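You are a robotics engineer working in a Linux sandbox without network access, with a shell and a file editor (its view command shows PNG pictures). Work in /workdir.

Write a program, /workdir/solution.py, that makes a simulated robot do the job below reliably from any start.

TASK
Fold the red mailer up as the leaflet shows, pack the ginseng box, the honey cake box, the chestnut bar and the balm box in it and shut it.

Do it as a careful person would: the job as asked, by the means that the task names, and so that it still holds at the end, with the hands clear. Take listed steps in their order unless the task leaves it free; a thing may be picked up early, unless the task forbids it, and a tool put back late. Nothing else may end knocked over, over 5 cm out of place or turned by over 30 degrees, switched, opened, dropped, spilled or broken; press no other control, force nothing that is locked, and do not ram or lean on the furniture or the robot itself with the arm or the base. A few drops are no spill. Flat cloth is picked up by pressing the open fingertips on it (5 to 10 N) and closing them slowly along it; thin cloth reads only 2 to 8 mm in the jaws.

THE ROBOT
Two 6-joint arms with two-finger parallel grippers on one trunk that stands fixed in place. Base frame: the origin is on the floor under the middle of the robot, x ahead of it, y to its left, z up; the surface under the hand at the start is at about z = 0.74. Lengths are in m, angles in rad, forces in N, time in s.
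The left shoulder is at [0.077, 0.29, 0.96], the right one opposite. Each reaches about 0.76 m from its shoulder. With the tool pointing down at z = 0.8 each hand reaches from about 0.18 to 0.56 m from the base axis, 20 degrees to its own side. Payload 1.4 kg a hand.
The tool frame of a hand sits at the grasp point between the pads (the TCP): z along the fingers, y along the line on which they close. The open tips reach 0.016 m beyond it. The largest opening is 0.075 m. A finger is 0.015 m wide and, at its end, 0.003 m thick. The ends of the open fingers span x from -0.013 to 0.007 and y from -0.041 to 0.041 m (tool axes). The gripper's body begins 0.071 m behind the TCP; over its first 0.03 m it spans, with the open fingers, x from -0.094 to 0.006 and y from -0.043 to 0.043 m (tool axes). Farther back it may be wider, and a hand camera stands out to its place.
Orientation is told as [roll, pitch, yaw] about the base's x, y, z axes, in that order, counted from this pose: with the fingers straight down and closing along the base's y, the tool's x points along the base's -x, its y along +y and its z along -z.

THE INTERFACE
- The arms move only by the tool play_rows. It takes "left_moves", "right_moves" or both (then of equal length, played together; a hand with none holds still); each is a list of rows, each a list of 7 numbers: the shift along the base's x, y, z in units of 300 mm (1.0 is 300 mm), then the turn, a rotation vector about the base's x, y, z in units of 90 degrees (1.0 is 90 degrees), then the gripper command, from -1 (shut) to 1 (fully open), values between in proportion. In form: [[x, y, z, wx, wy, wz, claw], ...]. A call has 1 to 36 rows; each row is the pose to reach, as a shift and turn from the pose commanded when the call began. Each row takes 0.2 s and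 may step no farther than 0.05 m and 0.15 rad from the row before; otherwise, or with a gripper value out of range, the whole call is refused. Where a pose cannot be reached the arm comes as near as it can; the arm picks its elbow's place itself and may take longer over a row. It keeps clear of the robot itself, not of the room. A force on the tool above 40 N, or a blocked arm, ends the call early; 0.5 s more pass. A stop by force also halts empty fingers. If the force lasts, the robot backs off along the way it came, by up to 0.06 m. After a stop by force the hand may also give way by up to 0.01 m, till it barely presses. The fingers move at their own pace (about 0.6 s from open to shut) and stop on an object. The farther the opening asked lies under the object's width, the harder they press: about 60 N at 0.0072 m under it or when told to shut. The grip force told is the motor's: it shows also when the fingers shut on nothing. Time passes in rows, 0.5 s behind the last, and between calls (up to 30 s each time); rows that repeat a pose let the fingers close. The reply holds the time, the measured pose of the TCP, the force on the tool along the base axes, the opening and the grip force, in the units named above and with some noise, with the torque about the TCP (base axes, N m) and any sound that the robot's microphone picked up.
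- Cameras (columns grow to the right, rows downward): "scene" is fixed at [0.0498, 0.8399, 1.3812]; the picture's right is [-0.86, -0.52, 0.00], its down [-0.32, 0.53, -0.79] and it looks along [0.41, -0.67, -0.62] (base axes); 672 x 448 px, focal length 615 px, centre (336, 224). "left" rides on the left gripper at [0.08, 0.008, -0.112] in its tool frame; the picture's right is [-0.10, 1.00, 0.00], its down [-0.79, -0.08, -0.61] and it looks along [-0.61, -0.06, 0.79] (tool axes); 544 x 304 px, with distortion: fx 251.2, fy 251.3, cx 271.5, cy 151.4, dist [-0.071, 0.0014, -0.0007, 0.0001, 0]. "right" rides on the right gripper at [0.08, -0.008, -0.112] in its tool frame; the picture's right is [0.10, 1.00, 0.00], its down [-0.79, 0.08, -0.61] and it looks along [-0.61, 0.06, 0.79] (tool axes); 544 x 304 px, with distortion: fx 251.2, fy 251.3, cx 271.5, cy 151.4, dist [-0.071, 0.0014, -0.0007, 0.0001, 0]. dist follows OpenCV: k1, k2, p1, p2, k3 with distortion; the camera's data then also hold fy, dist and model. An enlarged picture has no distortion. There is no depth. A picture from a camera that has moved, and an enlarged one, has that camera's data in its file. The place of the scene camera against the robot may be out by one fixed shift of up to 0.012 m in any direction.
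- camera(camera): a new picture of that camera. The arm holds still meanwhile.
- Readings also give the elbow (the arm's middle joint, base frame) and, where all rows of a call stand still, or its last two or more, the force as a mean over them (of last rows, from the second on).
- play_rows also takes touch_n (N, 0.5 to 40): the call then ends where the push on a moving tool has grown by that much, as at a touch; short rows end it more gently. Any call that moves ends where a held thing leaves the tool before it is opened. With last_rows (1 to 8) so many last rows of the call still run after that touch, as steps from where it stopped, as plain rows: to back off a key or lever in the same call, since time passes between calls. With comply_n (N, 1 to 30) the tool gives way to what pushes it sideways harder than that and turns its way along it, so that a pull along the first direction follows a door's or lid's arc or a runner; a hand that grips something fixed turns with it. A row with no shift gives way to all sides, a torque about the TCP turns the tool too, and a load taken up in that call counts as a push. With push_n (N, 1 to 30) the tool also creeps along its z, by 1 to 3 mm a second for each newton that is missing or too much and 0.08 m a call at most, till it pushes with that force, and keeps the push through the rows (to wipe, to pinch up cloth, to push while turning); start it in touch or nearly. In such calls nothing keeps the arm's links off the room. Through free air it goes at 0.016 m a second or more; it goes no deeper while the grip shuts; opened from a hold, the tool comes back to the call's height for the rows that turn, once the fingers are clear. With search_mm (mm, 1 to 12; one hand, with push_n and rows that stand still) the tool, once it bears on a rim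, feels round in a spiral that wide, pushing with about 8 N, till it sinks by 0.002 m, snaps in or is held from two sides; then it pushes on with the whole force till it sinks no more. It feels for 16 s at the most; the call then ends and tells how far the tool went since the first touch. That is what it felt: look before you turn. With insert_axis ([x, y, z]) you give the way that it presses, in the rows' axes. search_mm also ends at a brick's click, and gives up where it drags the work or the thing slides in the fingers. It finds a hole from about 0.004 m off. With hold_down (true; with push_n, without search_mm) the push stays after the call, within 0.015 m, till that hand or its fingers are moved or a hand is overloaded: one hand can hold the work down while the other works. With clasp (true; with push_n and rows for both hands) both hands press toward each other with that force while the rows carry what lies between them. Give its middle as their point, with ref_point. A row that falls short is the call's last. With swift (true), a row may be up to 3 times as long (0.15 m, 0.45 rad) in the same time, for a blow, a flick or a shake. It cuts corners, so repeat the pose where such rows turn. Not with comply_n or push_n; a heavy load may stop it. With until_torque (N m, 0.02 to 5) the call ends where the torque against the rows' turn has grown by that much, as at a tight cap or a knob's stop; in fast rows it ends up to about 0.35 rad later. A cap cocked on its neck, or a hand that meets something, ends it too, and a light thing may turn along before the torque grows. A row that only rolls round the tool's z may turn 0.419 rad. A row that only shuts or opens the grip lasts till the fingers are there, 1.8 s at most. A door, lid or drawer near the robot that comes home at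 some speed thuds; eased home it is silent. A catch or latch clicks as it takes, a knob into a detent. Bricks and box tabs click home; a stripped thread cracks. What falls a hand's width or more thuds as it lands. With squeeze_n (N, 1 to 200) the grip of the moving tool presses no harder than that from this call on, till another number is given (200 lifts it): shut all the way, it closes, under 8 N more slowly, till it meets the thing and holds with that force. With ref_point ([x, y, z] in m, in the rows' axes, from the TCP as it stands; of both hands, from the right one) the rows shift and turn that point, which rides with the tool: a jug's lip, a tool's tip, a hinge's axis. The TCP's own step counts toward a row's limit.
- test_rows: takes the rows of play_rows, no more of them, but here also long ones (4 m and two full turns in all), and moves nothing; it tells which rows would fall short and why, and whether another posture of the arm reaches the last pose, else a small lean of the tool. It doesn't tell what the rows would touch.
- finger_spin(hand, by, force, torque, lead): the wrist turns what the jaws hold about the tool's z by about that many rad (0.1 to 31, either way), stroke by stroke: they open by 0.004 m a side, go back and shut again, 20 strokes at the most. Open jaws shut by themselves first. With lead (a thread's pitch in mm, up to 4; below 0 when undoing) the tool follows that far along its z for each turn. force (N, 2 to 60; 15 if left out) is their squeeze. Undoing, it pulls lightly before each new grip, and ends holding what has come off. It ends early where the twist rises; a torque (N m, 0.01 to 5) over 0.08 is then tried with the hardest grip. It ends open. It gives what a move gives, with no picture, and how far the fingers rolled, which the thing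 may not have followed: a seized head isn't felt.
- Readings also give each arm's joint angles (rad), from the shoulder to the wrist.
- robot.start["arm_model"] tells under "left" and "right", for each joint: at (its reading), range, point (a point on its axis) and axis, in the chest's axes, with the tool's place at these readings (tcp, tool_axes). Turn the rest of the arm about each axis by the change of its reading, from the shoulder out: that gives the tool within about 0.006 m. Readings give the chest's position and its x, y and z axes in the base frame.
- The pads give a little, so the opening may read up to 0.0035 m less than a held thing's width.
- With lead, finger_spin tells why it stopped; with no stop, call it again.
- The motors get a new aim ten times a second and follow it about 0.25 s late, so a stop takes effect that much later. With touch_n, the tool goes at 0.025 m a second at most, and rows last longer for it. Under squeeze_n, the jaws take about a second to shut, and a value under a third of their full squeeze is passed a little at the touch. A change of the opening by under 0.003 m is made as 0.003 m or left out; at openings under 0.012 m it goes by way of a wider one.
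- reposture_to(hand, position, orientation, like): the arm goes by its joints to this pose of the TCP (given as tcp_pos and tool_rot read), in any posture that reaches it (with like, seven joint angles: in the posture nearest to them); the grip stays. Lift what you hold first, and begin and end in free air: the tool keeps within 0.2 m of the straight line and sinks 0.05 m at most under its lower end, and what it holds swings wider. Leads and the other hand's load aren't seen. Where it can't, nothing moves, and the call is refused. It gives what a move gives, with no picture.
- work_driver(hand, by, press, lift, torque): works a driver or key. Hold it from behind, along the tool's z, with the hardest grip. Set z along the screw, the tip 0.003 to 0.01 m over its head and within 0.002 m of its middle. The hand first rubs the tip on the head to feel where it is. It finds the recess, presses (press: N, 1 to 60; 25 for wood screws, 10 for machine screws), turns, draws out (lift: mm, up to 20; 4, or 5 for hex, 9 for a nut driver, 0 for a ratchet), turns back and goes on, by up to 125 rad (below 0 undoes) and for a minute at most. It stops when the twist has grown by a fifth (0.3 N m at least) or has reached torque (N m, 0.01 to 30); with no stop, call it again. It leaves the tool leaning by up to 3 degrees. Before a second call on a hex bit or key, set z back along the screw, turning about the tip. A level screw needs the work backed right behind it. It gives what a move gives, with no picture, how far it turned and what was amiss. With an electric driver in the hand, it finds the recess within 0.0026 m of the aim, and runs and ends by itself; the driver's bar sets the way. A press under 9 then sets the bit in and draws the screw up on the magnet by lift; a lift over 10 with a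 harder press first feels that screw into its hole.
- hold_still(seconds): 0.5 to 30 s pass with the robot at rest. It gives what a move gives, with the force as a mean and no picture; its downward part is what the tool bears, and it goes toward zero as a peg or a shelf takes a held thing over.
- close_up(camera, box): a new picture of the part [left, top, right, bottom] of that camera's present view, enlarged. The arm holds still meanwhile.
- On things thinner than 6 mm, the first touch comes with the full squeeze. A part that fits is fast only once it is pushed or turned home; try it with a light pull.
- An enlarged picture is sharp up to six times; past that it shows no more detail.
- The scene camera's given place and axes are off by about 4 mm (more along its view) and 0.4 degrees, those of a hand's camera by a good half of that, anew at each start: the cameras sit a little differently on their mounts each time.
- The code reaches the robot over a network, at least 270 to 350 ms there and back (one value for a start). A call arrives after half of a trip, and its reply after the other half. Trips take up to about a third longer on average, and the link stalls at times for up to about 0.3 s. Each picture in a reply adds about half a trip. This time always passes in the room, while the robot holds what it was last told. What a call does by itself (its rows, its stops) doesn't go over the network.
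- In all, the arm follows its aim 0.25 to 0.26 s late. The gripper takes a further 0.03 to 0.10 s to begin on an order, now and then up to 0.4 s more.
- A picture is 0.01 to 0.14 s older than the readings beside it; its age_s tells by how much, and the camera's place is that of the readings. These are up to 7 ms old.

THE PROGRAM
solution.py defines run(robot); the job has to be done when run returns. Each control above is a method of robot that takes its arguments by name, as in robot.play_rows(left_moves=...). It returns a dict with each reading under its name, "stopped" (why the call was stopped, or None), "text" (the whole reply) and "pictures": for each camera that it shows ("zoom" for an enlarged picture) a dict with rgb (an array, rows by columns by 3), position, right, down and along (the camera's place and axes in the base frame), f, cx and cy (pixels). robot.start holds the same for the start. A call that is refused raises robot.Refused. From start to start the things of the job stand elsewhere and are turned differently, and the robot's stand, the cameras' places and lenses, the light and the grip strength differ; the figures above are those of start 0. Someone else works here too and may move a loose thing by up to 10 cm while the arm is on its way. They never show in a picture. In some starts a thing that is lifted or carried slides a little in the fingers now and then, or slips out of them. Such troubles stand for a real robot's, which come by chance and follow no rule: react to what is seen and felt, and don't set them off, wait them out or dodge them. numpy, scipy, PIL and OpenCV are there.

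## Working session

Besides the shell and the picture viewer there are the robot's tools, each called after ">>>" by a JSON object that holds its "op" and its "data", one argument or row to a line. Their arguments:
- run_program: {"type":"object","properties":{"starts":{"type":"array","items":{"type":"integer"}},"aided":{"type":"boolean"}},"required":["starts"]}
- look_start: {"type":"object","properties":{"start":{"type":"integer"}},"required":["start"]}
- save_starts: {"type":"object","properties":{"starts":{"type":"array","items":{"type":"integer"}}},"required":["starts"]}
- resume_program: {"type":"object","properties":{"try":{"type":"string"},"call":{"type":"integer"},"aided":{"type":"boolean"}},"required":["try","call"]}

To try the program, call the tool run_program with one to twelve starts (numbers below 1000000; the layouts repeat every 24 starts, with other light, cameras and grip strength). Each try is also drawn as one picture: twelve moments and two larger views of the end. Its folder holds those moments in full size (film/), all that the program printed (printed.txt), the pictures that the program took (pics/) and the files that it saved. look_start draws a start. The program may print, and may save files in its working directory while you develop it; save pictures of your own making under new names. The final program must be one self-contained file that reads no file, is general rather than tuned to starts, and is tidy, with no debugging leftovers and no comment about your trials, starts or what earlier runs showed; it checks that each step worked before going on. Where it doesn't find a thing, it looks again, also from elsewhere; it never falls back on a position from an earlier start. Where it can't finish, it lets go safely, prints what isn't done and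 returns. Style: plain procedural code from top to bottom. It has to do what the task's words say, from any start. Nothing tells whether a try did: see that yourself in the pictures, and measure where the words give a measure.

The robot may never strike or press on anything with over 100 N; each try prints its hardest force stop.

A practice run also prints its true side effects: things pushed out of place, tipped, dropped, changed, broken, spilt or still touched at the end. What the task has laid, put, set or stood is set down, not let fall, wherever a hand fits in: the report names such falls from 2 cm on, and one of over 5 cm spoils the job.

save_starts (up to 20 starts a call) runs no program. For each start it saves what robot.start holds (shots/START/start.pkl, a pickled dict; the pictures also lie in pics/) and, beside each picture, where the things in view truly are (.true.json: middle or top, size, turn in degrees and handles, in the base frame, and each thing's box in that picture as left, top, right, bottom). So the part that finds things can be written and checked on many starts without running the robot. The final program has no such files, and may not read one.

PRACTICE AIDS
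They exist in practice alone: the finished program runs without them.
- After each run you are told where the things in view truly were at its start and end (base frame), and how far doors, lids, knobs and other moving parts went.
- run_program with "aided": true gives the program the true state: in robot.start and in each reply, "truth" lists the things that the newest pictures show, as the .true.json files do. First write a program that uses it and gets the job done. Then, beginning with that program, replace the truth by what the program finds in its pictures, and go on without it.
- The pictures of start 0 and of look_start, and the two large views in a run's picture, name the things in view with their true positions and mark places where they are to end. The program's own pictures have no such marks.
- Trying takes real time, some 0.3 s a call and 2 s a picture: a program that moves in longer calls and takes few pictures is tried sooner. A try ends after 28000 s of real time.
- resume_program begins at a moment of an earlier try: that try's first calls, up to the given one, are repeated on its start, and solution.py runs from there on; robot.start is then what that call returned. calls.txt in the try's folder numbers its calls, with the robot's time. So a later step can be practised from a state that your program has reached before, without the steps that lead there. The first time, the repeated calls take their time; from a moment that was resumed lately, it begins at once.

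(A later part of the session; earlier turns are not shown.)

```bash
cd /workdir && cat src/15_model.py src/20_see.py
```

```text
# ---------------------------------------------------------------- the mailer's shape

def both_halves(outline):
    return outline + [(-u, v) for u, v in outline[::-1]]


# name: (parent, a point of its crease, the way in which it leaves the crease, outline), all on the flat blank
PANELS = {
    'base': (None, None, None, both_halves([(108.3, -66.5), (108.3, 66.5)])),
    'front': ('base', (0, -66.5), (0, -1), both_halves([(0.1, -119), (6.5, -121), (10, -124.5), (12, -129.8), (105.5, -129.8), (105.5, -66.5)])),
    'back': ('base', (0, 66.5), (0, 1), both_halves([(105.5, 66.5), (105.5, 129.5)])),
    'lid': ('back', (0, 129.5), (0, 1), both_halves([(99.3, 129.5), (99.3, 259)])),
    'flap': ('lid', (0, 259), (0, 1), both_halves([(93.5, 259), (93.5, 297), (91.5, 304), (88, 309.5), (81, 314), (74, 315.8)])),
}
for side, s in SIDE.items():
    ear = [(105, 70.3), (165, 70.3), (168.7, 74), (168.7, 112), (144.5, 124.8), (105, 127.5)]
    for name, parent, crease, outline in (
            ('front ear', 'front', 105, [(u, -v) for u, v in ear]),
            ('back ear', 'back', 105, ear),
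            ('wing', 'lid', 97.5, [(97.5, 132), (109, 134), (116, 137.7), (123, 143.4), (135.5, 157.7), (149.3, 181),
                                   (152.4, 188.4), (152.4, 233.3), (97.5, 254)]),
            ('outer', 'base', 108.3, [(108.3, -68.3), (171.3, -68.3), (171.3, 68.3), (108.3, 68.3)]),
            ('top', side + ' outer', 171.3, [(171.3, -66), (178.1, -64), (178.1, 64), (171.3, 66)]),
            ('inner', side + ' top', 178.1, [(178.1, -64), (241, -61), (241, 61), (178.1, 64)])):
        PANELS[f'{side} {name}'] = parent, (s * crease, 0), (s, 0), [(s * u, v) for u, v in outline]


def panel_poses(folds):
    """The turn and shift that take each panel from the flat blank to its place, for fold angles in degrees."""
    poses = {'base': (np.eye(3), np.zeros(3))}
    for name, (parent, crease, way, _) in PANELS.items():
        if parent:
            axes, shift = poses[parent]
            spin, pivot = turn(np.cross((*way, 0), (0, 0, np.radians(folds.get(name, 0))))), np.array([*crease, 1.5])
            poses[name] = axes @ spin, shift + axes @ (pivot - spin @ pivot)
    return poses


def outlines(folds):
    """The corners of every panel in the mailer's frame."""
    return {name: np.array([(u, v, 1.5) for u, v in PANELS[name][3]]) @ axes.T + shift
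            for name, (axes, shift) in panel_poses(folds).items()}


# ---------------------------------------------------------------- seeing the mailer

def project(view, points):
    """Pixels of points that are given in a camera's own axes."""
    x, y = np.moveaxis(np.clip(points[..., :2] / np.maximum(points[..., 2:], 1e-3), -1.6, 1.6), -1, 0)
    k1, k2, p1, p2, k3 = view.get('dist', np.zeros(5))
    r2 = x * x + y * y
    radial = 1 + r2 * (k1 + r2 * (k2 + r2 * k3))
    x, y = x * radial + 2 * p1 * x * y + p2 * (r2 + 2 * x * x), y * radial + p1 * (r2 + 2 * y * y) + 2 * p2 * x * y
    return np.stack([view['cx'] + view['f'] * x, view['cy'] + view.get('fy', view['f']) * y], -1)


def sample(image, pixels):
    """The image at pixels of any shape; 0 outside it."""
    x, y = (pixels[..., i].reshape(-1, 1).astype(np.float32) for i in (0, 1))
    parts = [cv2.remap(image, x[i:i + 30000], y[i:i + 30000], cv2.INTER_LINEAR) for i in range(0, len(x), 30000)]
    return np.concatenate(parts).reshape(pixels.shape[:-1] + image.shape[2:])


def ramp(values, zero, one):
    return np.clip((values - zero) / (one - zero), 0, 1)


def redness(rgb):
    """1 where a picture shows the red card, -1 where it surely does not, 0 where the dark robot may hide it."""
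    r, g, b = np.moveaxis(cv2.GaussianBlur(rgb.astype(np.float32), (0, 0), 0.7), -1, 0)
    red = ramp(g / (r + 1), 0.66, 0.44) * ramp((g - b) / (np.maximum(r - b, 0) + 2), 0.42, 0.22)
    return (red * ramp(r, 20, 45) - (1 - red) * ramp(g, 50, 75)).astype(np.float32)


def rims(spacing=6):
    """Points along the edge of every panel, on the flat blank."""
    points = {}
    for name, (*_, outline) in PANELS.items():
        corners = np.array([(u, v, 1.5) for u, v in outline])
        points[name] = np.vstack([np.linspace(a, b, int(np.linalg.norm(b - a) / spacing) + 1, endpoint=False)
                                  for a, b in zip(corners, np.roll(corners, -1, 0))])
    return points


RIMS = rims()


def silhouette(view, eye, folds):
    """Points of the mailer's outline as a camera sees it, by panel: their flat places, pixels and outward normals."""
    position, axes = eye
    drawn, seen = np.zeros(view['red'].shape, np.uint8), {}
    for name, (spin, shift) in panel_poses(folds).items():
        flat = RIMS[name] + (0, 0, 1.5 * np.sign((position - shift) @ spin[:, 2] - 1.5))
        points = (flat @ spin.T + shift - position) @ axes
        pixels = project(view, points)
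        if (points[:, 2] > 20).any():
            cv2.fillPoly(drawn, [np.round(pixels * 16).astype(np.int32)], 1, shift=4)
            seen[name] = flat, pixels, (np.abs(points[:, :2]) < 1.3 * points[:, 2:]).all(1)
    found, size = {}, np.array(drawn.shape[::-1])
    for name, (flat, pixels, ahead) in seen.items():
        along = np.roll(pixels, -1, 0) - pixels
        middle = pixels + along / 2
        normal = along[:, ::-1] * (1, -1) / (np.linalg.norm(along, axis=1, keepdims=True) + 1e-9)
        normal *= np.sign((normal * middle).sum(1) @ np.linalg.norm(along, axis=1))
        free = sample(drawn, middle[:, None] + normal[:, None] * [[2.5], [4.5], [7]]).max(1) == 0
        keep = free & ahead & np.roll(ahead, -1) & ((middle > 3) & (middle < size - 4)).all(1)
        if keep.any():
            found[name] = (flat + np.roll(flat, -1, 0))[keep] / 2, middle[keep], normal[keep]
    return found


def find_edges(view, outline, reach):
    """For each point of an outline, the nearest step from red to not red along its normal."""
    edges, steps = {}, np.arange(-reach - 4, reach + 5)
    for name, (flat, pixels, normal) in outline.items():
        profile = sample(view['red'], pixels[:, None] + normal[:, None] * steps[:, None])
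        windows = np.lib.stride_tricks.sliding_window_view(profile, 9, 1)
        inner, outer = windows[..., :4].mean(2), -windows[..., 5:].mean(2)
        best = (np.minimum(inner, outer) + 0.3 * (inner + outer) - 0.3 * np.abs(steps[4:-4]) / reach).argmax(1)
        rows = np.arange(len(best))
        inner, outer = inner[rows, best, None], outer[rows, best, None]
        clear = np.minimum(inner, outer)[:, 0] > 0.4
        offset = steps[4:-4][best] + ramp(windows[rows, best], -outer.clip(0.4), inner.clip(0.4)).sum(1) - 4.5
        if clear.any():
            edges[name] = flat[clear], (pixels + normal * offset[:, None])[clear], normal[clear]
    return edges


def misfit(view, eye, poses, edges):
    """By how many pixels the mailer's outline misses the edges found for it."""
    if not edges:
        return np.zeros(0)
    points = np.vstack([flat @ poses[name][0].T + poses[name][1] for name, (flat, _, _) in edges.items()])
    pixels, normals = (np.vstack([edge[i] for edge in edges.values()]) for i in (1, 2))
    return ((project(view, (points - eye[0]) @ eye[1]) - pixels) * normals).sum(1)


def fit(views, model, spread, reaches):
    """Finds the small corrections with which model(corrections) -> (cameras, folds) matches the pictures.

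    spread is the root of their covariance beforehand. Gives them, their covariance, and how many points of the
    outline each picture shows in place.
    """
    x = np.zeros(len(spread))
    for reach in reaches:
        eyes, folds = model(spread @ x)
        edges = [find_edges(view, silhouette(view, eye, folds), reach) for view, eye in zip(views, eyes)]

        def errors(x):
            eyes, folds = model(spread @ x)
            poses = panel_poses(folds)
            return [misfit(view, eye, poses, found) for view, eye, found in zip(views, eyes, edges)]

        error = np.concatenate(errors(x))
        slopes = np.stack([(np.concatenate(errors(x + step)) - error) / 0.01 for step in np.eye(len(x)) * 0.01], 1)
        change = np.zeros(len(x))
        for scale in (reach, reach / 2, reach / 4, reach / 4):
            weight = 1 / (1 + ((error + slopes @ change) / scale) ** 2) ** 2 / (2 + reach / 3) ** 2
            normal = slopes.T @ (slopes * weight[:, None]) + np.eye(len(x))
            change = -np.linalg.solve(normal, slopes.T @ (weight * error) + x)
        x += change
    return spread @ x, spread @ np.linalg.solve(normal, spread.T), [int((np.abs(e) < 2).sum()) for e in errors(x)]


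def as_view(camera, picture):
    """A picture together with its camera's pose: on the tool for a hand's camera, in the room for the scene camera."""
    position, axes = picture['position'], np.stack([picture['right'], picture['down'], picture['along']], 1)
    view = dict(picture, camera=camera, mount=(position, axes))
    if camera in HANDS:
        tcp, tool_axes = S.read[camera]
        view.update(read=(tcp, tool_axes), lines=joint_lines(camera, tcp, tool_axes),
                    mount=((position - tcp) @ tool_axes, tool_axes.T @ axes))
    view['clear'], red = clear_of_arms(view), redness(picture['rgb'])
    view['red'] = np.maximum(red, red * view['clear'])
    view['small'] = cv2.resize(view['red'], None, fx=0.25, fy=0.25, interpolation=cv2.INTER_AREA)
    return view


def clear_of_arms(view):
    """1 where a picture is not covered by an arm, else 0."""
    (position, axes), clear = camera_pose(view), np.ones(view['rgb'].shape[:2], np.float32)
    for hand in HANDS:
        foot, shoulder, elbow, pitch, wrist, _ = (point for point, _ in joint_lines(hand, S.pos[hand], S.rot[hand]))
        limbs = [(foot - 0.08 * UP, shoulder, 0.06), (shoulder, elbow, 0.055), (elbow, pitch, 0.06)]
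        if hand == view['camera']:
            finger = np.array([(8, -2, 19), (8, 6, 19), (-8, -2, 19), (-50, -2, -28), (-96, -2, -50), (10, 26, -46), (10, -2, -80)]) + (0, S.gap[hand] / 2, 0)
            for part in finger, finger * (1, -1, 1), np.array([(x, y, z) for x in (10, -96) for y in (-50, 50) for z in (-68, -90)]):
                corners = project(view, (part / 1000 - view['mount'][0]) @ view['mount'][1])
                cv2.fillConvexPoly(clear, cv2.convexHull(corners.astype(np.int32)), 0)
        else:
            tips, palm, eye = (S.pos[hand] + S.rot[hand] @ point for point in ((0, 0, 0), (-0.045, 0, -0.085), (0.085, 0, -0.118)))
            limbs += [(pitch, wrist, 0.05), (wrist, palm, 0.07), (palm, tips, 0.045), (palm, eye, 0.025)]
        for start, end, radius in limbs:
            points = (np.linspace(start, end, 14) - position) @ axes
            points = points[(np.abs(points[:, :2]) < 1.6 * points[:, 2:]).all(1)]
            for pixel, depth in zip(project(view, points).astype(int), points[:, 2]):
                cv2.circle(clear, pixel.tolist(), int(view['f'] * radius / depth), 0, -1)
    return clear


def picture(camera):
    return as_view(camera, S.robot.camera(camera=camera)['pictures'][camera])


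def camera_pose(view, errors=None):
    errors = (errors or S.errors)[view['camera']]
    position, axes = view['mount'][0] + errors[-6:-3], turn(errors[-3:]) @ view['mount'][1]
    if view['camera'] in HANDS:
        tcp, tool_axes = true_pose(view['camera'], *view['read'], errors, view['lines'])
        position, axes = tcp + tool_axes @ position, tool_axes @ axes
    return position, axes


def eye_of(pose, place=None):
    """A camera's pose in the frame of the mailer, which stands at a place (x, y, yaw)."""
    x, y, yaw = frame() if place is None else place
    axes = yawed(yaw)
    return (pose[0] - (x, y, TABLE)) @ axes * 1000, axes.T @ pose[1]


def calibrate(views, place_doubt=(0.015, 0.015, 3)):
    """Learns the errors of the arms and the cameras, and where the flat blank lies, from pictures of it."""
    arm = [0.012, 0.012, 0.012, 0.06, 0.035, 0.05] + [0.008] * 3 + [0.007] * 3 + [0.0022] * 3 + [0.004] * 3
    doubt = np.diag(arm + arm + [0.008] * 3 + [0.007] * 3) if S.doubt is None else S.doubt

    def corrected(x):
        return {name: S.errors[name] + part for name, part in zip(S.errors, np.split(x, (18, 36, 42)))}

    def model(x):
        errors = corrected(x)
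        return [eye_of(camera_pose(view, errors), frame() + x[42:]) for view in views], {}

    x, covariance, found = fit(views, model, block_diag(doubt, np.diag(place_doubt)), (36, 28, 20, 14, 9, 5, 3, 3))
    S.errors, S.doubt = corrected(x), np.linalg.cholesky(covariance[:42, :42])
    set_frame(*(frame() + x[42:]))
    for hand in S.sent:
        S.aim[hand] = (*true_pose(hand, *S.sent[hand]), S.aim[hand][2])
        S.pos[hand], S.rot[hand] = true_pose(hand, *S.read[hand])
    return found


def red_within(views, place, corners):
    """The areas (cm2) of red and of other colours that the pictures show within the mailer's panels."""
    areas = np.zeros(2)
    for view in views:
        position, axes = eye_of(view['pose'], place)
        drawn = np.zeros(view['small'].shape, np.uint8)
        for points in corners:
            points = (points - position) @ axes
            if (points[:, 2] > 20).all():
                cv2.fillPoly(drawn, [np.round(project(view, points) * 4).astype(np.int32)], 1, shift=4)
        inside = view['small'][drawn > 0] * (0.4 * np.linalg.norm(position) / view['f']) ** 2
        areas += inside.clip(0).sum(), -inside.clip(None, 0).sum()
    return areas


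def settle(views, loose, place, folds):
    """Fits the mailer's place and its loose panels to the edges in pictures, from angles at which the panels cover most red."""
    folds = dict(folds)

    def model(x):
        wobbles = x[3 + len(loose):].reshape(-1, 3)
        eyes = [eye_of((view['pose'][0], turn(wobble) @ view['pose'][1]), place + x[:3]) for view, wobble in zip(views, wobbles)]
        return eyes, {**folds, **{name: folds.get(name, 0) + change for name, change in zip(loose, x[3:])}}

    for again in (True, False):
        x = fit(views, model, np.diag([0.008, 0.008, 3] + [8] * len(loose) + [0.003] * 3 * len(views)), (24, 16, 10, 6, 4, 3))[0]
        place, folds, changed = place + x[:3], model(x)[1], False
        for name in loose if again else ():
            angles = [folds[name], *range(0, 131, 10)]
            gains = [np.subtract(*red_within(views, place, outlines({**folds, name: angle}).values())) for angle in angles]
            if max(gains) > gains[0] + 15:
                folds[name], changed = angles[np.argmax(gains)], True
        if not changed:
            return red_within(views, place, outlines(folds).values()), place, folds


def match(views, loose):
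    """Fits the mailer to pictures; where it is not as expected, searches round about for it."""
    views = [dict(view, pose=camera_pose(view)) for view in views]
    (red, other), place, folds = settle(views, loose, frame(), S.folds)
    if other > 0.03 * red or any(abs(folds[name] - S.folds.get(name, 0)) > 15 for name in loose):
        shifts, corners = np.linspace(-0.1, 0.1, 11), outlines(S.folds).values()
        places = [frame() + (x, y, yaw) for x in shifts for y in shifts for yaw in (-12, 0, 12)]
        elsewhere = settle(views, loose, max(places, key=lambda place: np.subtract(*red_within(views, place, corners))), S.folds)
        if np.subtract(*elsewhere[0]) > 1.03 * (red - other):
            (red, other), place, folds = elsewhere
    set_frame(*place)
    S.folds = folds
    return other / (red + other + 1)


def look(*loose):
    """Finds anew where the partly folded mailer stands, and the angles of the panels named."""
    return match([picture(camera) for camera in ('scene',) + HANDS], loose)


# ---------------------------------------------------------------- the table from above

CELL = 0.004
GROUND = np.stack(np.meshgrid(np.arange(0.08, 1, CELL), np.arange(-0.85, 0.8, CELL), [TABLE], indexing='ij'), -1)[:, :, 0]


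def from_above(view, image, height=0):
    """An image that belongs to a view, laid out on the table or on a level above it; 0 where the camera does not see."""
    position, axes = camera_pose(view)
    return sample(image, project(view, (GROUND + height * UP - position) @ axes))


def stencil(polygons, yaw, reach):
    """Polygons (mm), turned by a yaw and drawn in the table's cells about the middle of a square."""
    drawn = np.zeros((2 * reach + 1, 2 * reach + 1), np.uint8)
    for corners in polygons:
        cells = np.asarray(corners, float)[:, :2] @ yawed(yaw)[:2, :2].T / 1000 / CELL + reach
        cv2.fillPoly(drawn, [np.round(cells[:, ::-1] * 16).astype(np.int32)], 1, shift=4)
    return drawn.astype(np.float32)


def against_surroundings(shape, width):
    """The filter that takes the mean within a shape less the mean in a band around it."""
    band = cv2.dilate(shape, np.ones((3, 3)), iterations=width) - shape
    return shape / shape.sum() - band / band.sum()


def find_blank(views):
    """Searches the whole table for the flat blank; gives the share of it that the best place explains."""
    red = np.stack([from_above(view, view['red']) for view in views])
    red, best = red.sum(0) / np.maximum(np.abs(red).sum(0), 0.5), (0, None)
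    for yaw in range(-270, 90, 4):
        match = cv2.filter2D(red, -1, against_surroundings(stencil(outlines({}).values(), yaw, 92), 8) / 2, borderType=cv2.BORDER_CONSTANT)
        if match.max() > best[0]:
            best = match.max(), (*GROUND.reshape(-1, 3)[match.argmax(), :2], yaw)
    if best[1]:
        set_frame(*best[1])
    return best[0]
```

```bash
cd /workdir && cat src/25_items.py src/28_ready.py
```

```text
# ---------------------------------------------------------------- seeing the table and the things on it

SIZES = {'ginseng box': (105, 42, 18), 'honey cake box': (75, 50, 18), 'chestnut bar': (100, 34, 17), 'balm box': (85, 36, 18)}
BAND = 0.2        # the share of each that is printed in another colour, at one end
# Colours as logarithms of green / red, blue / green and green, less those of the table's wood.
TINTS = [('ginseng box', -0.2, 0.06, -0.85), ('ginseng box', -0.42, 0.12, -1.25), ('honey cake box', 0.02, -0.36, 0),
         ('chestnut bar', 0.33, -0.04, 0.05), ('balm box', 0.33, 0.46, 0.1), ('wood', 0, 0, 0), ('wood', -0.02, -0.04, -0.35),
         ('wood', 0.12, 0.08, 0.35), ('card', -0.65, 0.2, -0.6), ('other', 0.16, 0.26, -0.1), ('other', 0, 0.14, -1.15)]


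def tints(view):
    r, g, b = np.moveaxis(np.log(cv2.GaussianBlur(view['rgb'].astype(np.float32), (0, 0), 0.7) + 4), -1, 0)
    tint = np.stack([g - r, b - g, g], -1) - np.float32((-0.32, -0.46, 5))
    wood = (np.abs(tint) < (0.14, 0.2, 0.8)).all(-1) & (view['clear'] > 0)
    return tint - np.median(tint[wood], 0) if wood.sum() > 500 else tint


def table_map(views, height=0.015):
    """For each kind of thing and each cell of the table, the share of the pictures that show its colour there.

    Near and steep views count most, and glare least.
    """
    shares, count = {name: 0 for name, *_ in TINTS}, 0
    for view in views:
        tint, ray = cv2.GaussianBlur(from_above(view, tints(view), height), (0, 0), 0.7), (camera_pose(view)[0] - GROUND).astype(np.float32)
        plain = view['clear'] * ramp(view['rgb'][..., 1].astype(np.float32), 260, 225)
        seen = from_above(view, plain, height) ** 3 * view['f'] / 250 * ray[..., 2] ** 2 / (ray ** 2).sum(-1) ** 1.5
        distances = np.stack([(((tint - np.float32(colour)) / np.float32((0.09, 0.12, 0.3))) ** 2).sum(-1) for _, *colour in TINTS])
        weights = np.exp((distances.min(0) - distances) / 2)
        for (name, *_), weight in zip(TINTS, weights / weights.sum(0)):
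            shares[name] += weight * seen
        count += seen
    return {name: share / (count + 0.05) for name, share in shares.items()}


def best_run(values, length):
    """The slice of a row, of a length in m, that has the greatest sum."""
    cells = round(length / CELL)
    start = np.convolve(values, np.ones(cells), 'valid').argmax()
    return slice(start, start + cells)


def find_table(views):
    """Finds the table's edges and the corner of the easel that stands at its far left."""
    shares, xs, ys = table_map(views, 0), GROUND[:, 0, 0], GROUND[0, :, 1]
    wood = shares['wood'] + shares['card'] / 2 - shares['other'] - shares['ginseng box'] - shares['balm box']
    deep = best_run(wood[:, np.abs(ys + 0.2) < 0.22].mean(1), 0.568)
    wide = best_run(wood[deep.start + 5:deep.start + 70].mean(0), 1.148)
    S.table, left_half = (xs[deep][0], xs[deep][-1], ys[wide][0], ys[wide][-1]), slice((wide.start + wide.stop) // 2, wide.stop)
    hidden = 0.5 - (shares['wood'] + shares['chestnut bar'] + covered(GROUND))[deep, left_half].clip(0, 1)
    sums = hidden[::-1, ::-1].cumsum(0).cumsum(1)[::-1, ::-1]
    row, column = np.unravel_index(sums.argmax(), sums.shape)
    S.easel = xs[deep][row], ys[left_half][column]


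def on_table(points, margin=0):
    """Which points lie on the free part of the table, by a margin."""
    (x, y), (near, far, right, left) = np.moveaxis(points[..., :2], -1, 0), S.table
    return ((x > near + margin) & (x < far - margin) & (y > right + margin) & (y < left - margin)
            & (np.hypot((S.easel[0] - x).clip(0), (S.easel[1] - y).clip(0)) > margin))


def rectangle(length, width):
    return np.array([(1, 1), (-1, 1), (-1, -1), (1, -1)]) * (length / 2, width / 2)


def covered(points, margin=0, place=None, polygons=None):
    """Which points of the table lie under the mailer (or under polygons in its frame), or within a margin (m) of it."""
    x, y, yaw = frame() if place is None else place
    drawn = cv2.dilate(stencil(polygons or outlines(S.folds).values(), yaw, 100), np.ones((3, 3)), iterations=round(margin / CELL))
    return sample(drawn, (points - (x, y, 0))[..., 1::-1] / CELL + 100) > 0.5


def as_cells(points):
    return (points - GROUND[0, 0])[..., 1::-1] / CELL


def spot_item(name, shares):
    """Where on the table an item's shape and colour fit best, and how well (1 at best)."""
    best, free = (0, None), on_table(GROUND, 0.01) & ~covered(GROUND, 0.008)
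    own, either = shares[name] * free, sum(shares[other] for other in SIZES) * free
    for yaw in range(0, 180, 6):
        pattern = against_surroundings(stencil([rectangle(*np.subtract(SIZES[name][:2], 4))], yaw, 20), 3)
        match = cv2.filter2D(own, -1, pattern).clip(0) ** 0.7 * cv2.filter2D(either, -1, pattern).clip(0) ** 0.3
        if match.max() > best[0]:
            best = match.max(), np.array([*GROUND.reshape(-1, 3)[match.argmax(), :2], yaw])
    return best


def fit_item(name, view, place):
    """Moves an item's edges onto the steps of colour in a picture; gives the step at the weakest edge of its top, and its place."""
    (length, width, height), (eye, axes) = np.divide(SIZES[name], 1000), camera_pose(view)
    tint, corners = np.dstack([tints(view) * np.float32((2, 2, 1)), view['clear']]), rectangle(length, width)

    def edge(start, end, z):
        across = unit((end[1] - start[1], start[0] - end[0], 0))
        return np.linspace((*start, z), (*end, z), 14)[1:-1] + across * [[[-0.0017]], [[0.0017]]]

    def search(place, reach, swing):
        sides, toward = list(zip(corners, np.roll(corners, -1, 0))), ((eye - (*place[:2], 0)) @ yawed(place[2]))[:2]
        edges = np.array([edge(*side, height) for side in sides + [corners[[0, 3]] - (BAND * length, 0)]]
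                         + [edge(a, b, 0) for a, b in sides if (toward - a) @ unit(a + b) > 0.2 * (eye[2] - TABLE)])
        shifts = np.stack(np.meshgrid(*[np.linspace(-reach, reach, 19)] * 2, [TABLE]), -1).reshape(-1, 3) + (*place[:2], 0)
        fits = []
        for yaw in place[2] + np.linspace(-swing, swing, 11):
            colours = sample(tint, project(view, (edges @ yawed(yaw).T + shifts[:, None, None, None] - eye) @ axes))
            steps = np.linalg.norm(((colours[:, :, 1] - colours[:, :, 0]) * (colours[..., 3:].min(2) > 0.99)).mean(2), axis=-1)
            best = np.sqrt(steps).sum(1).argmax()
            fits.append((np.sqrt(steps[best]).sum(), np.sort(steps[best, :5])[1], (*shifts[best, :2], yaw)))
        return max(fits)

    rough = max(search(place + (0, 0, flip), 0.018, 15) for flip in (0, 90, 180, 270))
    _, weakest, place = search(rough[2], 0.003, 3)
    return weakest, np.array(place)


# ---------------------------------------------------------------- getting to know the place

HIGH_LOOKS = (0.34, 0.16, 0), (0.41, 0.36, 0), (0.33, 0.52, 80), (0.24, 0.40, 0)
LOW_LOOKS = ((130, -40, 170, 0, 0, 0), (130, -15, 80, 0, 25, 0), (130, -68, 80, 21, 0, 90),
             (130, 20, 80, 40, 30, 92), (200, -40, 80, 48, 10, 0), (160, -60, 80, 22, 8, -70))


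def high_pictures(looks, hands=HANDS):
    views = []
    for x, y, roll in looks:
        travel(**{hand: [(np.array([x, -SIDE[hand] * y, 0.96]), yawed(SIDE[hand] * roll) @ DOWN, 75)] for hand in hands})
        views += [picture(camera) for camera in hands + (('scene',) if y > 0.38 else ())]
    return views


def low_pictures(looks):
    """Pictures of the flat blank from postures like those in which the hands will work."""
    place, views = frame(), []
    set_frame(0.38, np.clip(place[1], -0.1, 0.03), -90)
    for u, v, z, *lean in looks:
        travel(**{hand: [at((SIDE[hand] * u, v, z), leaning(hand, *lean), 75)] for hand in HANDS})
        views += [picture(hand) for hand in HANDS]
    set_frame(*place)
    return views


def survey():
    """Finds the blank, learns the errors of the arms and cameras from it, and finds the table and the items."""
    views = high_pictures(HIGH_LOOKS)
    if find_blank(views) < 0.4:
        views += high_pictures([(x - 0.05, y + 0.04, roll + 30) for x, y, roll in HIGH_LOOKS])
        if find_blank(views) < 0.3:
            raise Failed('the flat red mailer was not found')
    views += low_pictures(LOW_LOOKS)
    calibrate(views)
    find_table(views)
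    shares = table_map(views)
    for name in SIZES:
        score, S.items[name] = spot_item(name, shares)
        if score < 0.2:
            search_for(name)


# ---------------------------------------------------------------- handling the items

def hand_for(name):
    return 'left' if S.items[name][1] > S.origin[1] else 'right'


def apart(one, other, period=360):
    """The difference between two angles, the short way round."""
    return (one - other + period / 2) % period - period / 2


def search_for(name):
    """Looks over the whole table for an item."""
    views = high_pictures(HIGH_LOOKS[1:] + ((0.42, 0.3, -50),))
    score, place = spot_item(name, table_map(views))
    if score < 0.2:
        raise Failed(f'the {name} was not found')
    S.items[name] = place


def sight(name):
    """Finds an item's exact place from close by, from one side after another."""
    eyes = []
    for attempt in range(6):
        if attempt == 3:
            search_for(name)
        hand, (x, y, yaw), stances = hand_for(name), S.items[name], []
        for twist in range(0, 360, 30):
            for lean in (-12, 0, 14, 28):
                for tilt in (-15, 0, 15):
                    axes = over((x, y, yaw + twist), 0, lean, tilt)[1]
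                    position = (x, y, TABLE + 0.018) - axes @ (-0.035, 0, 0.135)
                    eye = position + axes @ (0.08, 0, -0.112)
                    merit = (min(slack(hand, position, axes), 18) * 5 + min([0.13] + [np.linalg.norm(eye - seen) for seen in eyes]) * 500
                             - abs(apart(twist, 0, 180)) / 3 - abs(apart(yaw + twist, 180 + 20 * SIDE[hand])) / 10 - abs(lean) / 2 - abs(tilt))
                    stances.append((merit, position, axes, eye))
        _, position, axes, eye = max(stances, key=lambda stance: stance[0])
        travel(**{hand: [(position, axes, 75)]})
        view = picture(hand)
        score, rough = spot_item(name, table_map([view]))
        step, place = fit_item(name, view, rough if score > 0.45 else S.items[name])
        moved = np.hypot(*(place - S.items[name])[:2]) > 0.035
        dbg_item(name, score, step, place)
        if step > 0.24 and score > 0.12:
            S.items[name] = place
            if not moved:
                return
        eyes = [] if moved else eyes + [eye]
    raise Failed(f'the {name} was not seen clearly')


def footprint(name, place):
    """Points all over the underside of an item at a place."""
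    length, width, _ = np.divide(SIZES[name], 2000)
    points = np.stack(np.meshgrid(np.linspace(-length, length, 7), np.linspace(-width, width, 3), [TABLE]), -1).reshape(-1, 3)
    return points @ yawed(place[2]).T + (*place[:2], 0)


def packing_grip(hand, place):
    """From which of its ends an item is best taken for packing, and the slack of that grip."""
    grips = [place + (0, 0, flip) for flip in (0, 180)]
    slacks = [min(slack(hand, *over(grip, z, 28)) for z in (0, 70)) for grip in grips]
    best = np.argmax([min(free, 15) - abs(apart(grip[2], 180)) / 90 for grip, free in zip(grips, slacks)])
    return grips[best], slacks[best]


def take(name, place, lean, tilt=0, spare=22):
    """Grips an item by its long sides, low down; False, with the hand lifted and open again, if that failed."""
    hand, width = hand_for(name), SIZES[name][1]
    twisted = abs(apart(place[2], S.items[name][2], 180)) > 5
    gap = min(75, width + spare + 12 * twisted)
    travel(**{hand: [over(place, 70, lean, tilt, gap), over(place, 34, lean, tilt)]})
    if touch_down(hand, depth=-8) < 12 + gap / 2 * abs(sin(tilt)):
        go(hand, by((0, 0, 4), hand))
        jaws(hand, 0, squeeze_n=15, rest=3)
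        dbg('gripped', hand)
        if -6 < S.gap[hand] - width < 4 + 16 * twisted:
            return True
    release(hand, gap)
    return False


def release(hand, gap, height=70):
    go(hand, (S.pos[hand], S.rot[hand], gap), rest=2, squeeze_n=200)
    go(hand, by((0, 0, 25), hand), step=12)
    go(hand, by((0, 0, height - 25), hand))


def parking_plan(name, free):
    """Chooses a grip, and a place with room around it from which the item is easily packed."""
    hand, start = hand_for(name), S.items[name]
    free = free.copy()
    for other in S.items.keys() - {name}:
        for point in footprint(other, S.items[other]):
            free = np.minimum(free, np.linalg.norm(GROUND - point, axis=-1) * 1000 - 22).astype(np.float32)
    grips = [(start + (0, 0, flip + twist), lean, tilt, abs(twist) / 2 + abs(tilt) / 2 + abs(lean - 14) / 14)
             for flip in (0, 180) for twist in (0, -25, 25) for lean in (-14, 0, 14, 28, 38) for tilt in (0, -12, 12)]
    grips.sort(key=lambda grip: grip[3] - 2 * min(10, *(slack(hand, *over(grip[0], z, *grip[1:3])) for z in (0, 70))))
    cells, goals = GROUND[::3, ::3][(free > 12)[::3, ::3] & (SIDE[hand] * (GROUND[::3, ::3, 1] - S.origin[1]) < 0)], []
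    for turned in range(-75, 76, 15):
        spaces = sample(free, as_cells(footprint(name, (0, 0, start[2] + turned)) + cells[:, None])).min(1)
        costs = np.linalg.norm(cells[:, :2] - start[:2], axis=1) * 100 + abs(turned) / 15 - spaces.clip(None, 14) * 3
        goals += [(cost, (*cell[:2], turned)) for cost, cell in zip(costs, cells)]
    for place, lean, tilt, _ in grips[:4]:
        for _, (x, y, turned) in sorted(goals)[:600]:
            goal = np.array([x, y, place[2] + turned])
            if (packing_grip(hand, np.array([x, y, start[2] + turned]))[1] > 16
                    and min(slack(hand, *over(stop, 15, lean, tilt)) for stop in (goal, (goal + place) / 2)) > 6):
                return place, goal, lean, tilt
    raise Failed(f'there is no room for the {name}')


def set_aside(name, free):
    """Moves an item till it lies where there is room (free, in mm for each cell of the table) and the hand can take it."""
    for attempt in range(5):
        sight(name)
        hand, start = hand_for(name), S.items[name]
        if sample(free, as_cells(footprint(name, start))).min() > 2 and packing_grip(hand, start)[1] > 5:
            return
        place, goal, lean, tilt = parking_plan(name, free)
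        dbg_plan(name, place, goal, lean, tilt)
        if take(name, place, lean, tilt, spare=22 - 10 * (attempt % 2)):
            level = tip(hand)[2]
            if go(hand, *[over(stop, level + up, lean, tilt) for stop, up in ((place, 24), (goal, 24), (goal, 6))], step=30, carrying=True):
                touch_down(hand, 2.5, depth=level - 12)
            S.items[name] = np.array([*(S.pos[hand] + TIP * S.rot[hand][:, 2])[:2], start[2] + goal[2] - place[2]])
            release(hand, S.gap[hand] + 20 if S.gap[hand] > 20 else 75)
    raise Failed(f'the {name} could not be moved aside')


# ---------------------------------------------------------------- making room and laying the blank straight

CENTRE = np.array([0, 0.055, 0])      # the middle of the flat blank's area


def clear_place(place, margin, nearest=0, folds=None):
    """The place closest to a given one, and no nearer to the robot than a limit, where the mailer keeps off the furniture."""
    rim = np.vstack([RIMS[name][::3] @ axes.T + shift for name, (axes, shift) in panel_poses(folds or {}).items()])
    rim = rim @ yawed(place[2]).T / 1000 + (*place[:2], TABLE)
    shifts = np.array([(x, y, 0) for x in np.arange(0, -0.12, -0.005) for y in np.arange(0, -0.2, -0.005) if x == 0 or place[0] + x >= nearest])
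    return place + shifts[(np.minimum(room(rim + shifts[:, None]).min(1), margin) * 10 - np.linalg.norm(shifts, axis=1)).argmax()]


def way_to(goal):
    """The places through which the flat blank is slid."""
    ends = [np.array([*(yawed(yaw) @ CENTRE + (x, y, 0))[:2], yaw]) for x, y, yaw in (frame(), goal)]
    ends[0][2] = goal[2] + apart(ends[0][2], goal[2])
    count = int(max(np.hypot(*(ends[1] - ends[0])[:2]) / 0.03, abs(ends[1][2] - ends[0][2]) / 8)) + 2
    return [clear_place(stop - yawed(stop[2]) @ CENTRE, 0.015) for stop in np.linspace(*ends, count)[1:]]


def choose_places():
    """Where the mailer is to be for each part of the job, so that it stays on the table and within the arms' range."""
    near = S.table[0]
    prising, walls = max(0.42, near + 0.155) if near < 0.3 else max(0.4, near + 0.088), max(0.378, near + 0.07)
    S.places = {'prising': clear_place(np.array([prising, -0.02, -102]), 0.022, prising - 0.022 * (near < 0.24)),
                'walls': clear_place(np.array([walls, -0.02, -100]), 0.012, walls, {'back': 25}), 'ears': (max(0.366, near + 0.05), -0.01, -86),
                'sides': (max(0.376, near + 0.085), -0.01, -88), 'lid': (max(0.372, near + 0.085), 0.01, -94)}


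def free_space(areas):
    """For each cell of the table, its distance (mm) from the table's edges and from polygons around the mailer's places."""
    free = on_table(GROUND, 0.008) & (room(GROUND) > 0.035)
    for place, polygons in areas:
        free &= ~covered(GROUND, 0, place, polygons)
    return cv2.distanceTransform(free.astype(np.uint8), cv2.DIST_L2, 5) * CELL * 1000


def make_room():
    """Moves aside the items that lie in the way of the blank or of the hands that fold it."""
    flat = [*outlines({}).values(), rectangle(120, 340)]
    areas = [(place, flat) for place in (frame(), *way_to(S.places['prising']), S.places['walls'])]
    areas += [(S.places['walls'], [rectangle(255, 235) + (127, 117)])]
    areas += [(S.places[part], [rectangle(580, 100) - (0, 40), rectangle(500, 270)]) for part in ('ears', 'sides')]
    free = free_space(areas)
    for name in sorted(SIZES, key=lambda name: -abs(S.items[name][1])):
        if sample(free, as_cells(footprint(name, S.items[name]))).min() < 22:
            set_aside(name, free)


def slide_blank(way):
    """Slides the flat blank through some places, under the fingertips of both hands."""
    spots = np.array([(u, v, 0) for u in range(-220, 221, 20) for v in range(-100, 281, 20)])
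    spots = spots[covered(world(spots[:, None] + np.c_[rectangle(36, 36), np.zeros(4)])).all(1)]
    tracks = np.array([spots @ yawed(yaw).T / 1000 + (x, y, 0) for x, y, yaw in (frame(), *way)])

    def above(hand, point, z):
        return over((*point[:2], 180 + 25 * SIDE[hand]), z, 10, 0, 0)

    checks = (0, 90), (0, 0), (len(way) // 2, 0), (-1, 0), (-1, 50)
    slacks = [np.min([[slack(hand, *above(hand, point, z)) for point in tracks[i]] for i, z in checks], 0) for hand in HANDS]
    spacing = (tracks[:, :, None, 1] - tracks[:, None, :, 1]).min(0) * 1000
    inland = (tracks[..., 0].min(0) - S.table[0]) * 1000
    merit = np.minimum(np.minimum(slacks[0], inland)[:, None], np.minimum(np.minimum(slacks[1], inland), spacing - 195)).clip(None, 25)
    chosen = dict(zip(HANDS, np.unravel_index((merit - np.abs(spacing - 240) / 100).argmax(), merit.shape)))
    dbg_plan('slide', spots[chosen['left']], spots[chosen['right']], merit.max(), len(way))
    travel(**{hand: [above(hand, tracks[0, i], z) for z in (90, 16)] for hand, i in chosen.items()})
    level = {hand: touch_down(hand) - 2 for hand in HANDS}
    press = dict(step=8, push_n=7, insert_axis=[0, 0, -1])
    move(**{hand: [above(hand, point, level[hand]) for point in tracks[[0, 0, *range(len(tracks))], i]] for hand, i in chosen.items()}, **press)
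    dbg('dragged', *HANDS)
    move(**{hand: [by(lag(hand) * (1, 1, 0), hand)] for hand in HANDS}, **press)
    dbg('more', *HANDS)
    lift_off(*HANDS, height=60)
    for hand in HANDS:
        aim_here(hand)
    set_frame(*way[-1])


def lay_straight():
    """Brings the flat blank to the place where its folding begins."""
    goal = S.places['prising']
    for _ in range(7):
        match(high_pictures(HIGH_LOOKS[:1]) + [picture('scene')], ())
        dbg_look('blank')
        if np.hypot(*(frame() - goal)[:2]) < 0.016 and abs(apart(frame()[2], goal[2])) < 4 and frame()[0] > goal[0] - 0.008:
            calibrate(low_pictures(LOW_LOOKS[1:4]), (0.004, 0.004, 1))
            return
        slide_blank([place for place in way_to(goal) if abs(apart(place[2], frame()[2])) < 50])
    raise Failed('the blank could not be laid straight')
```

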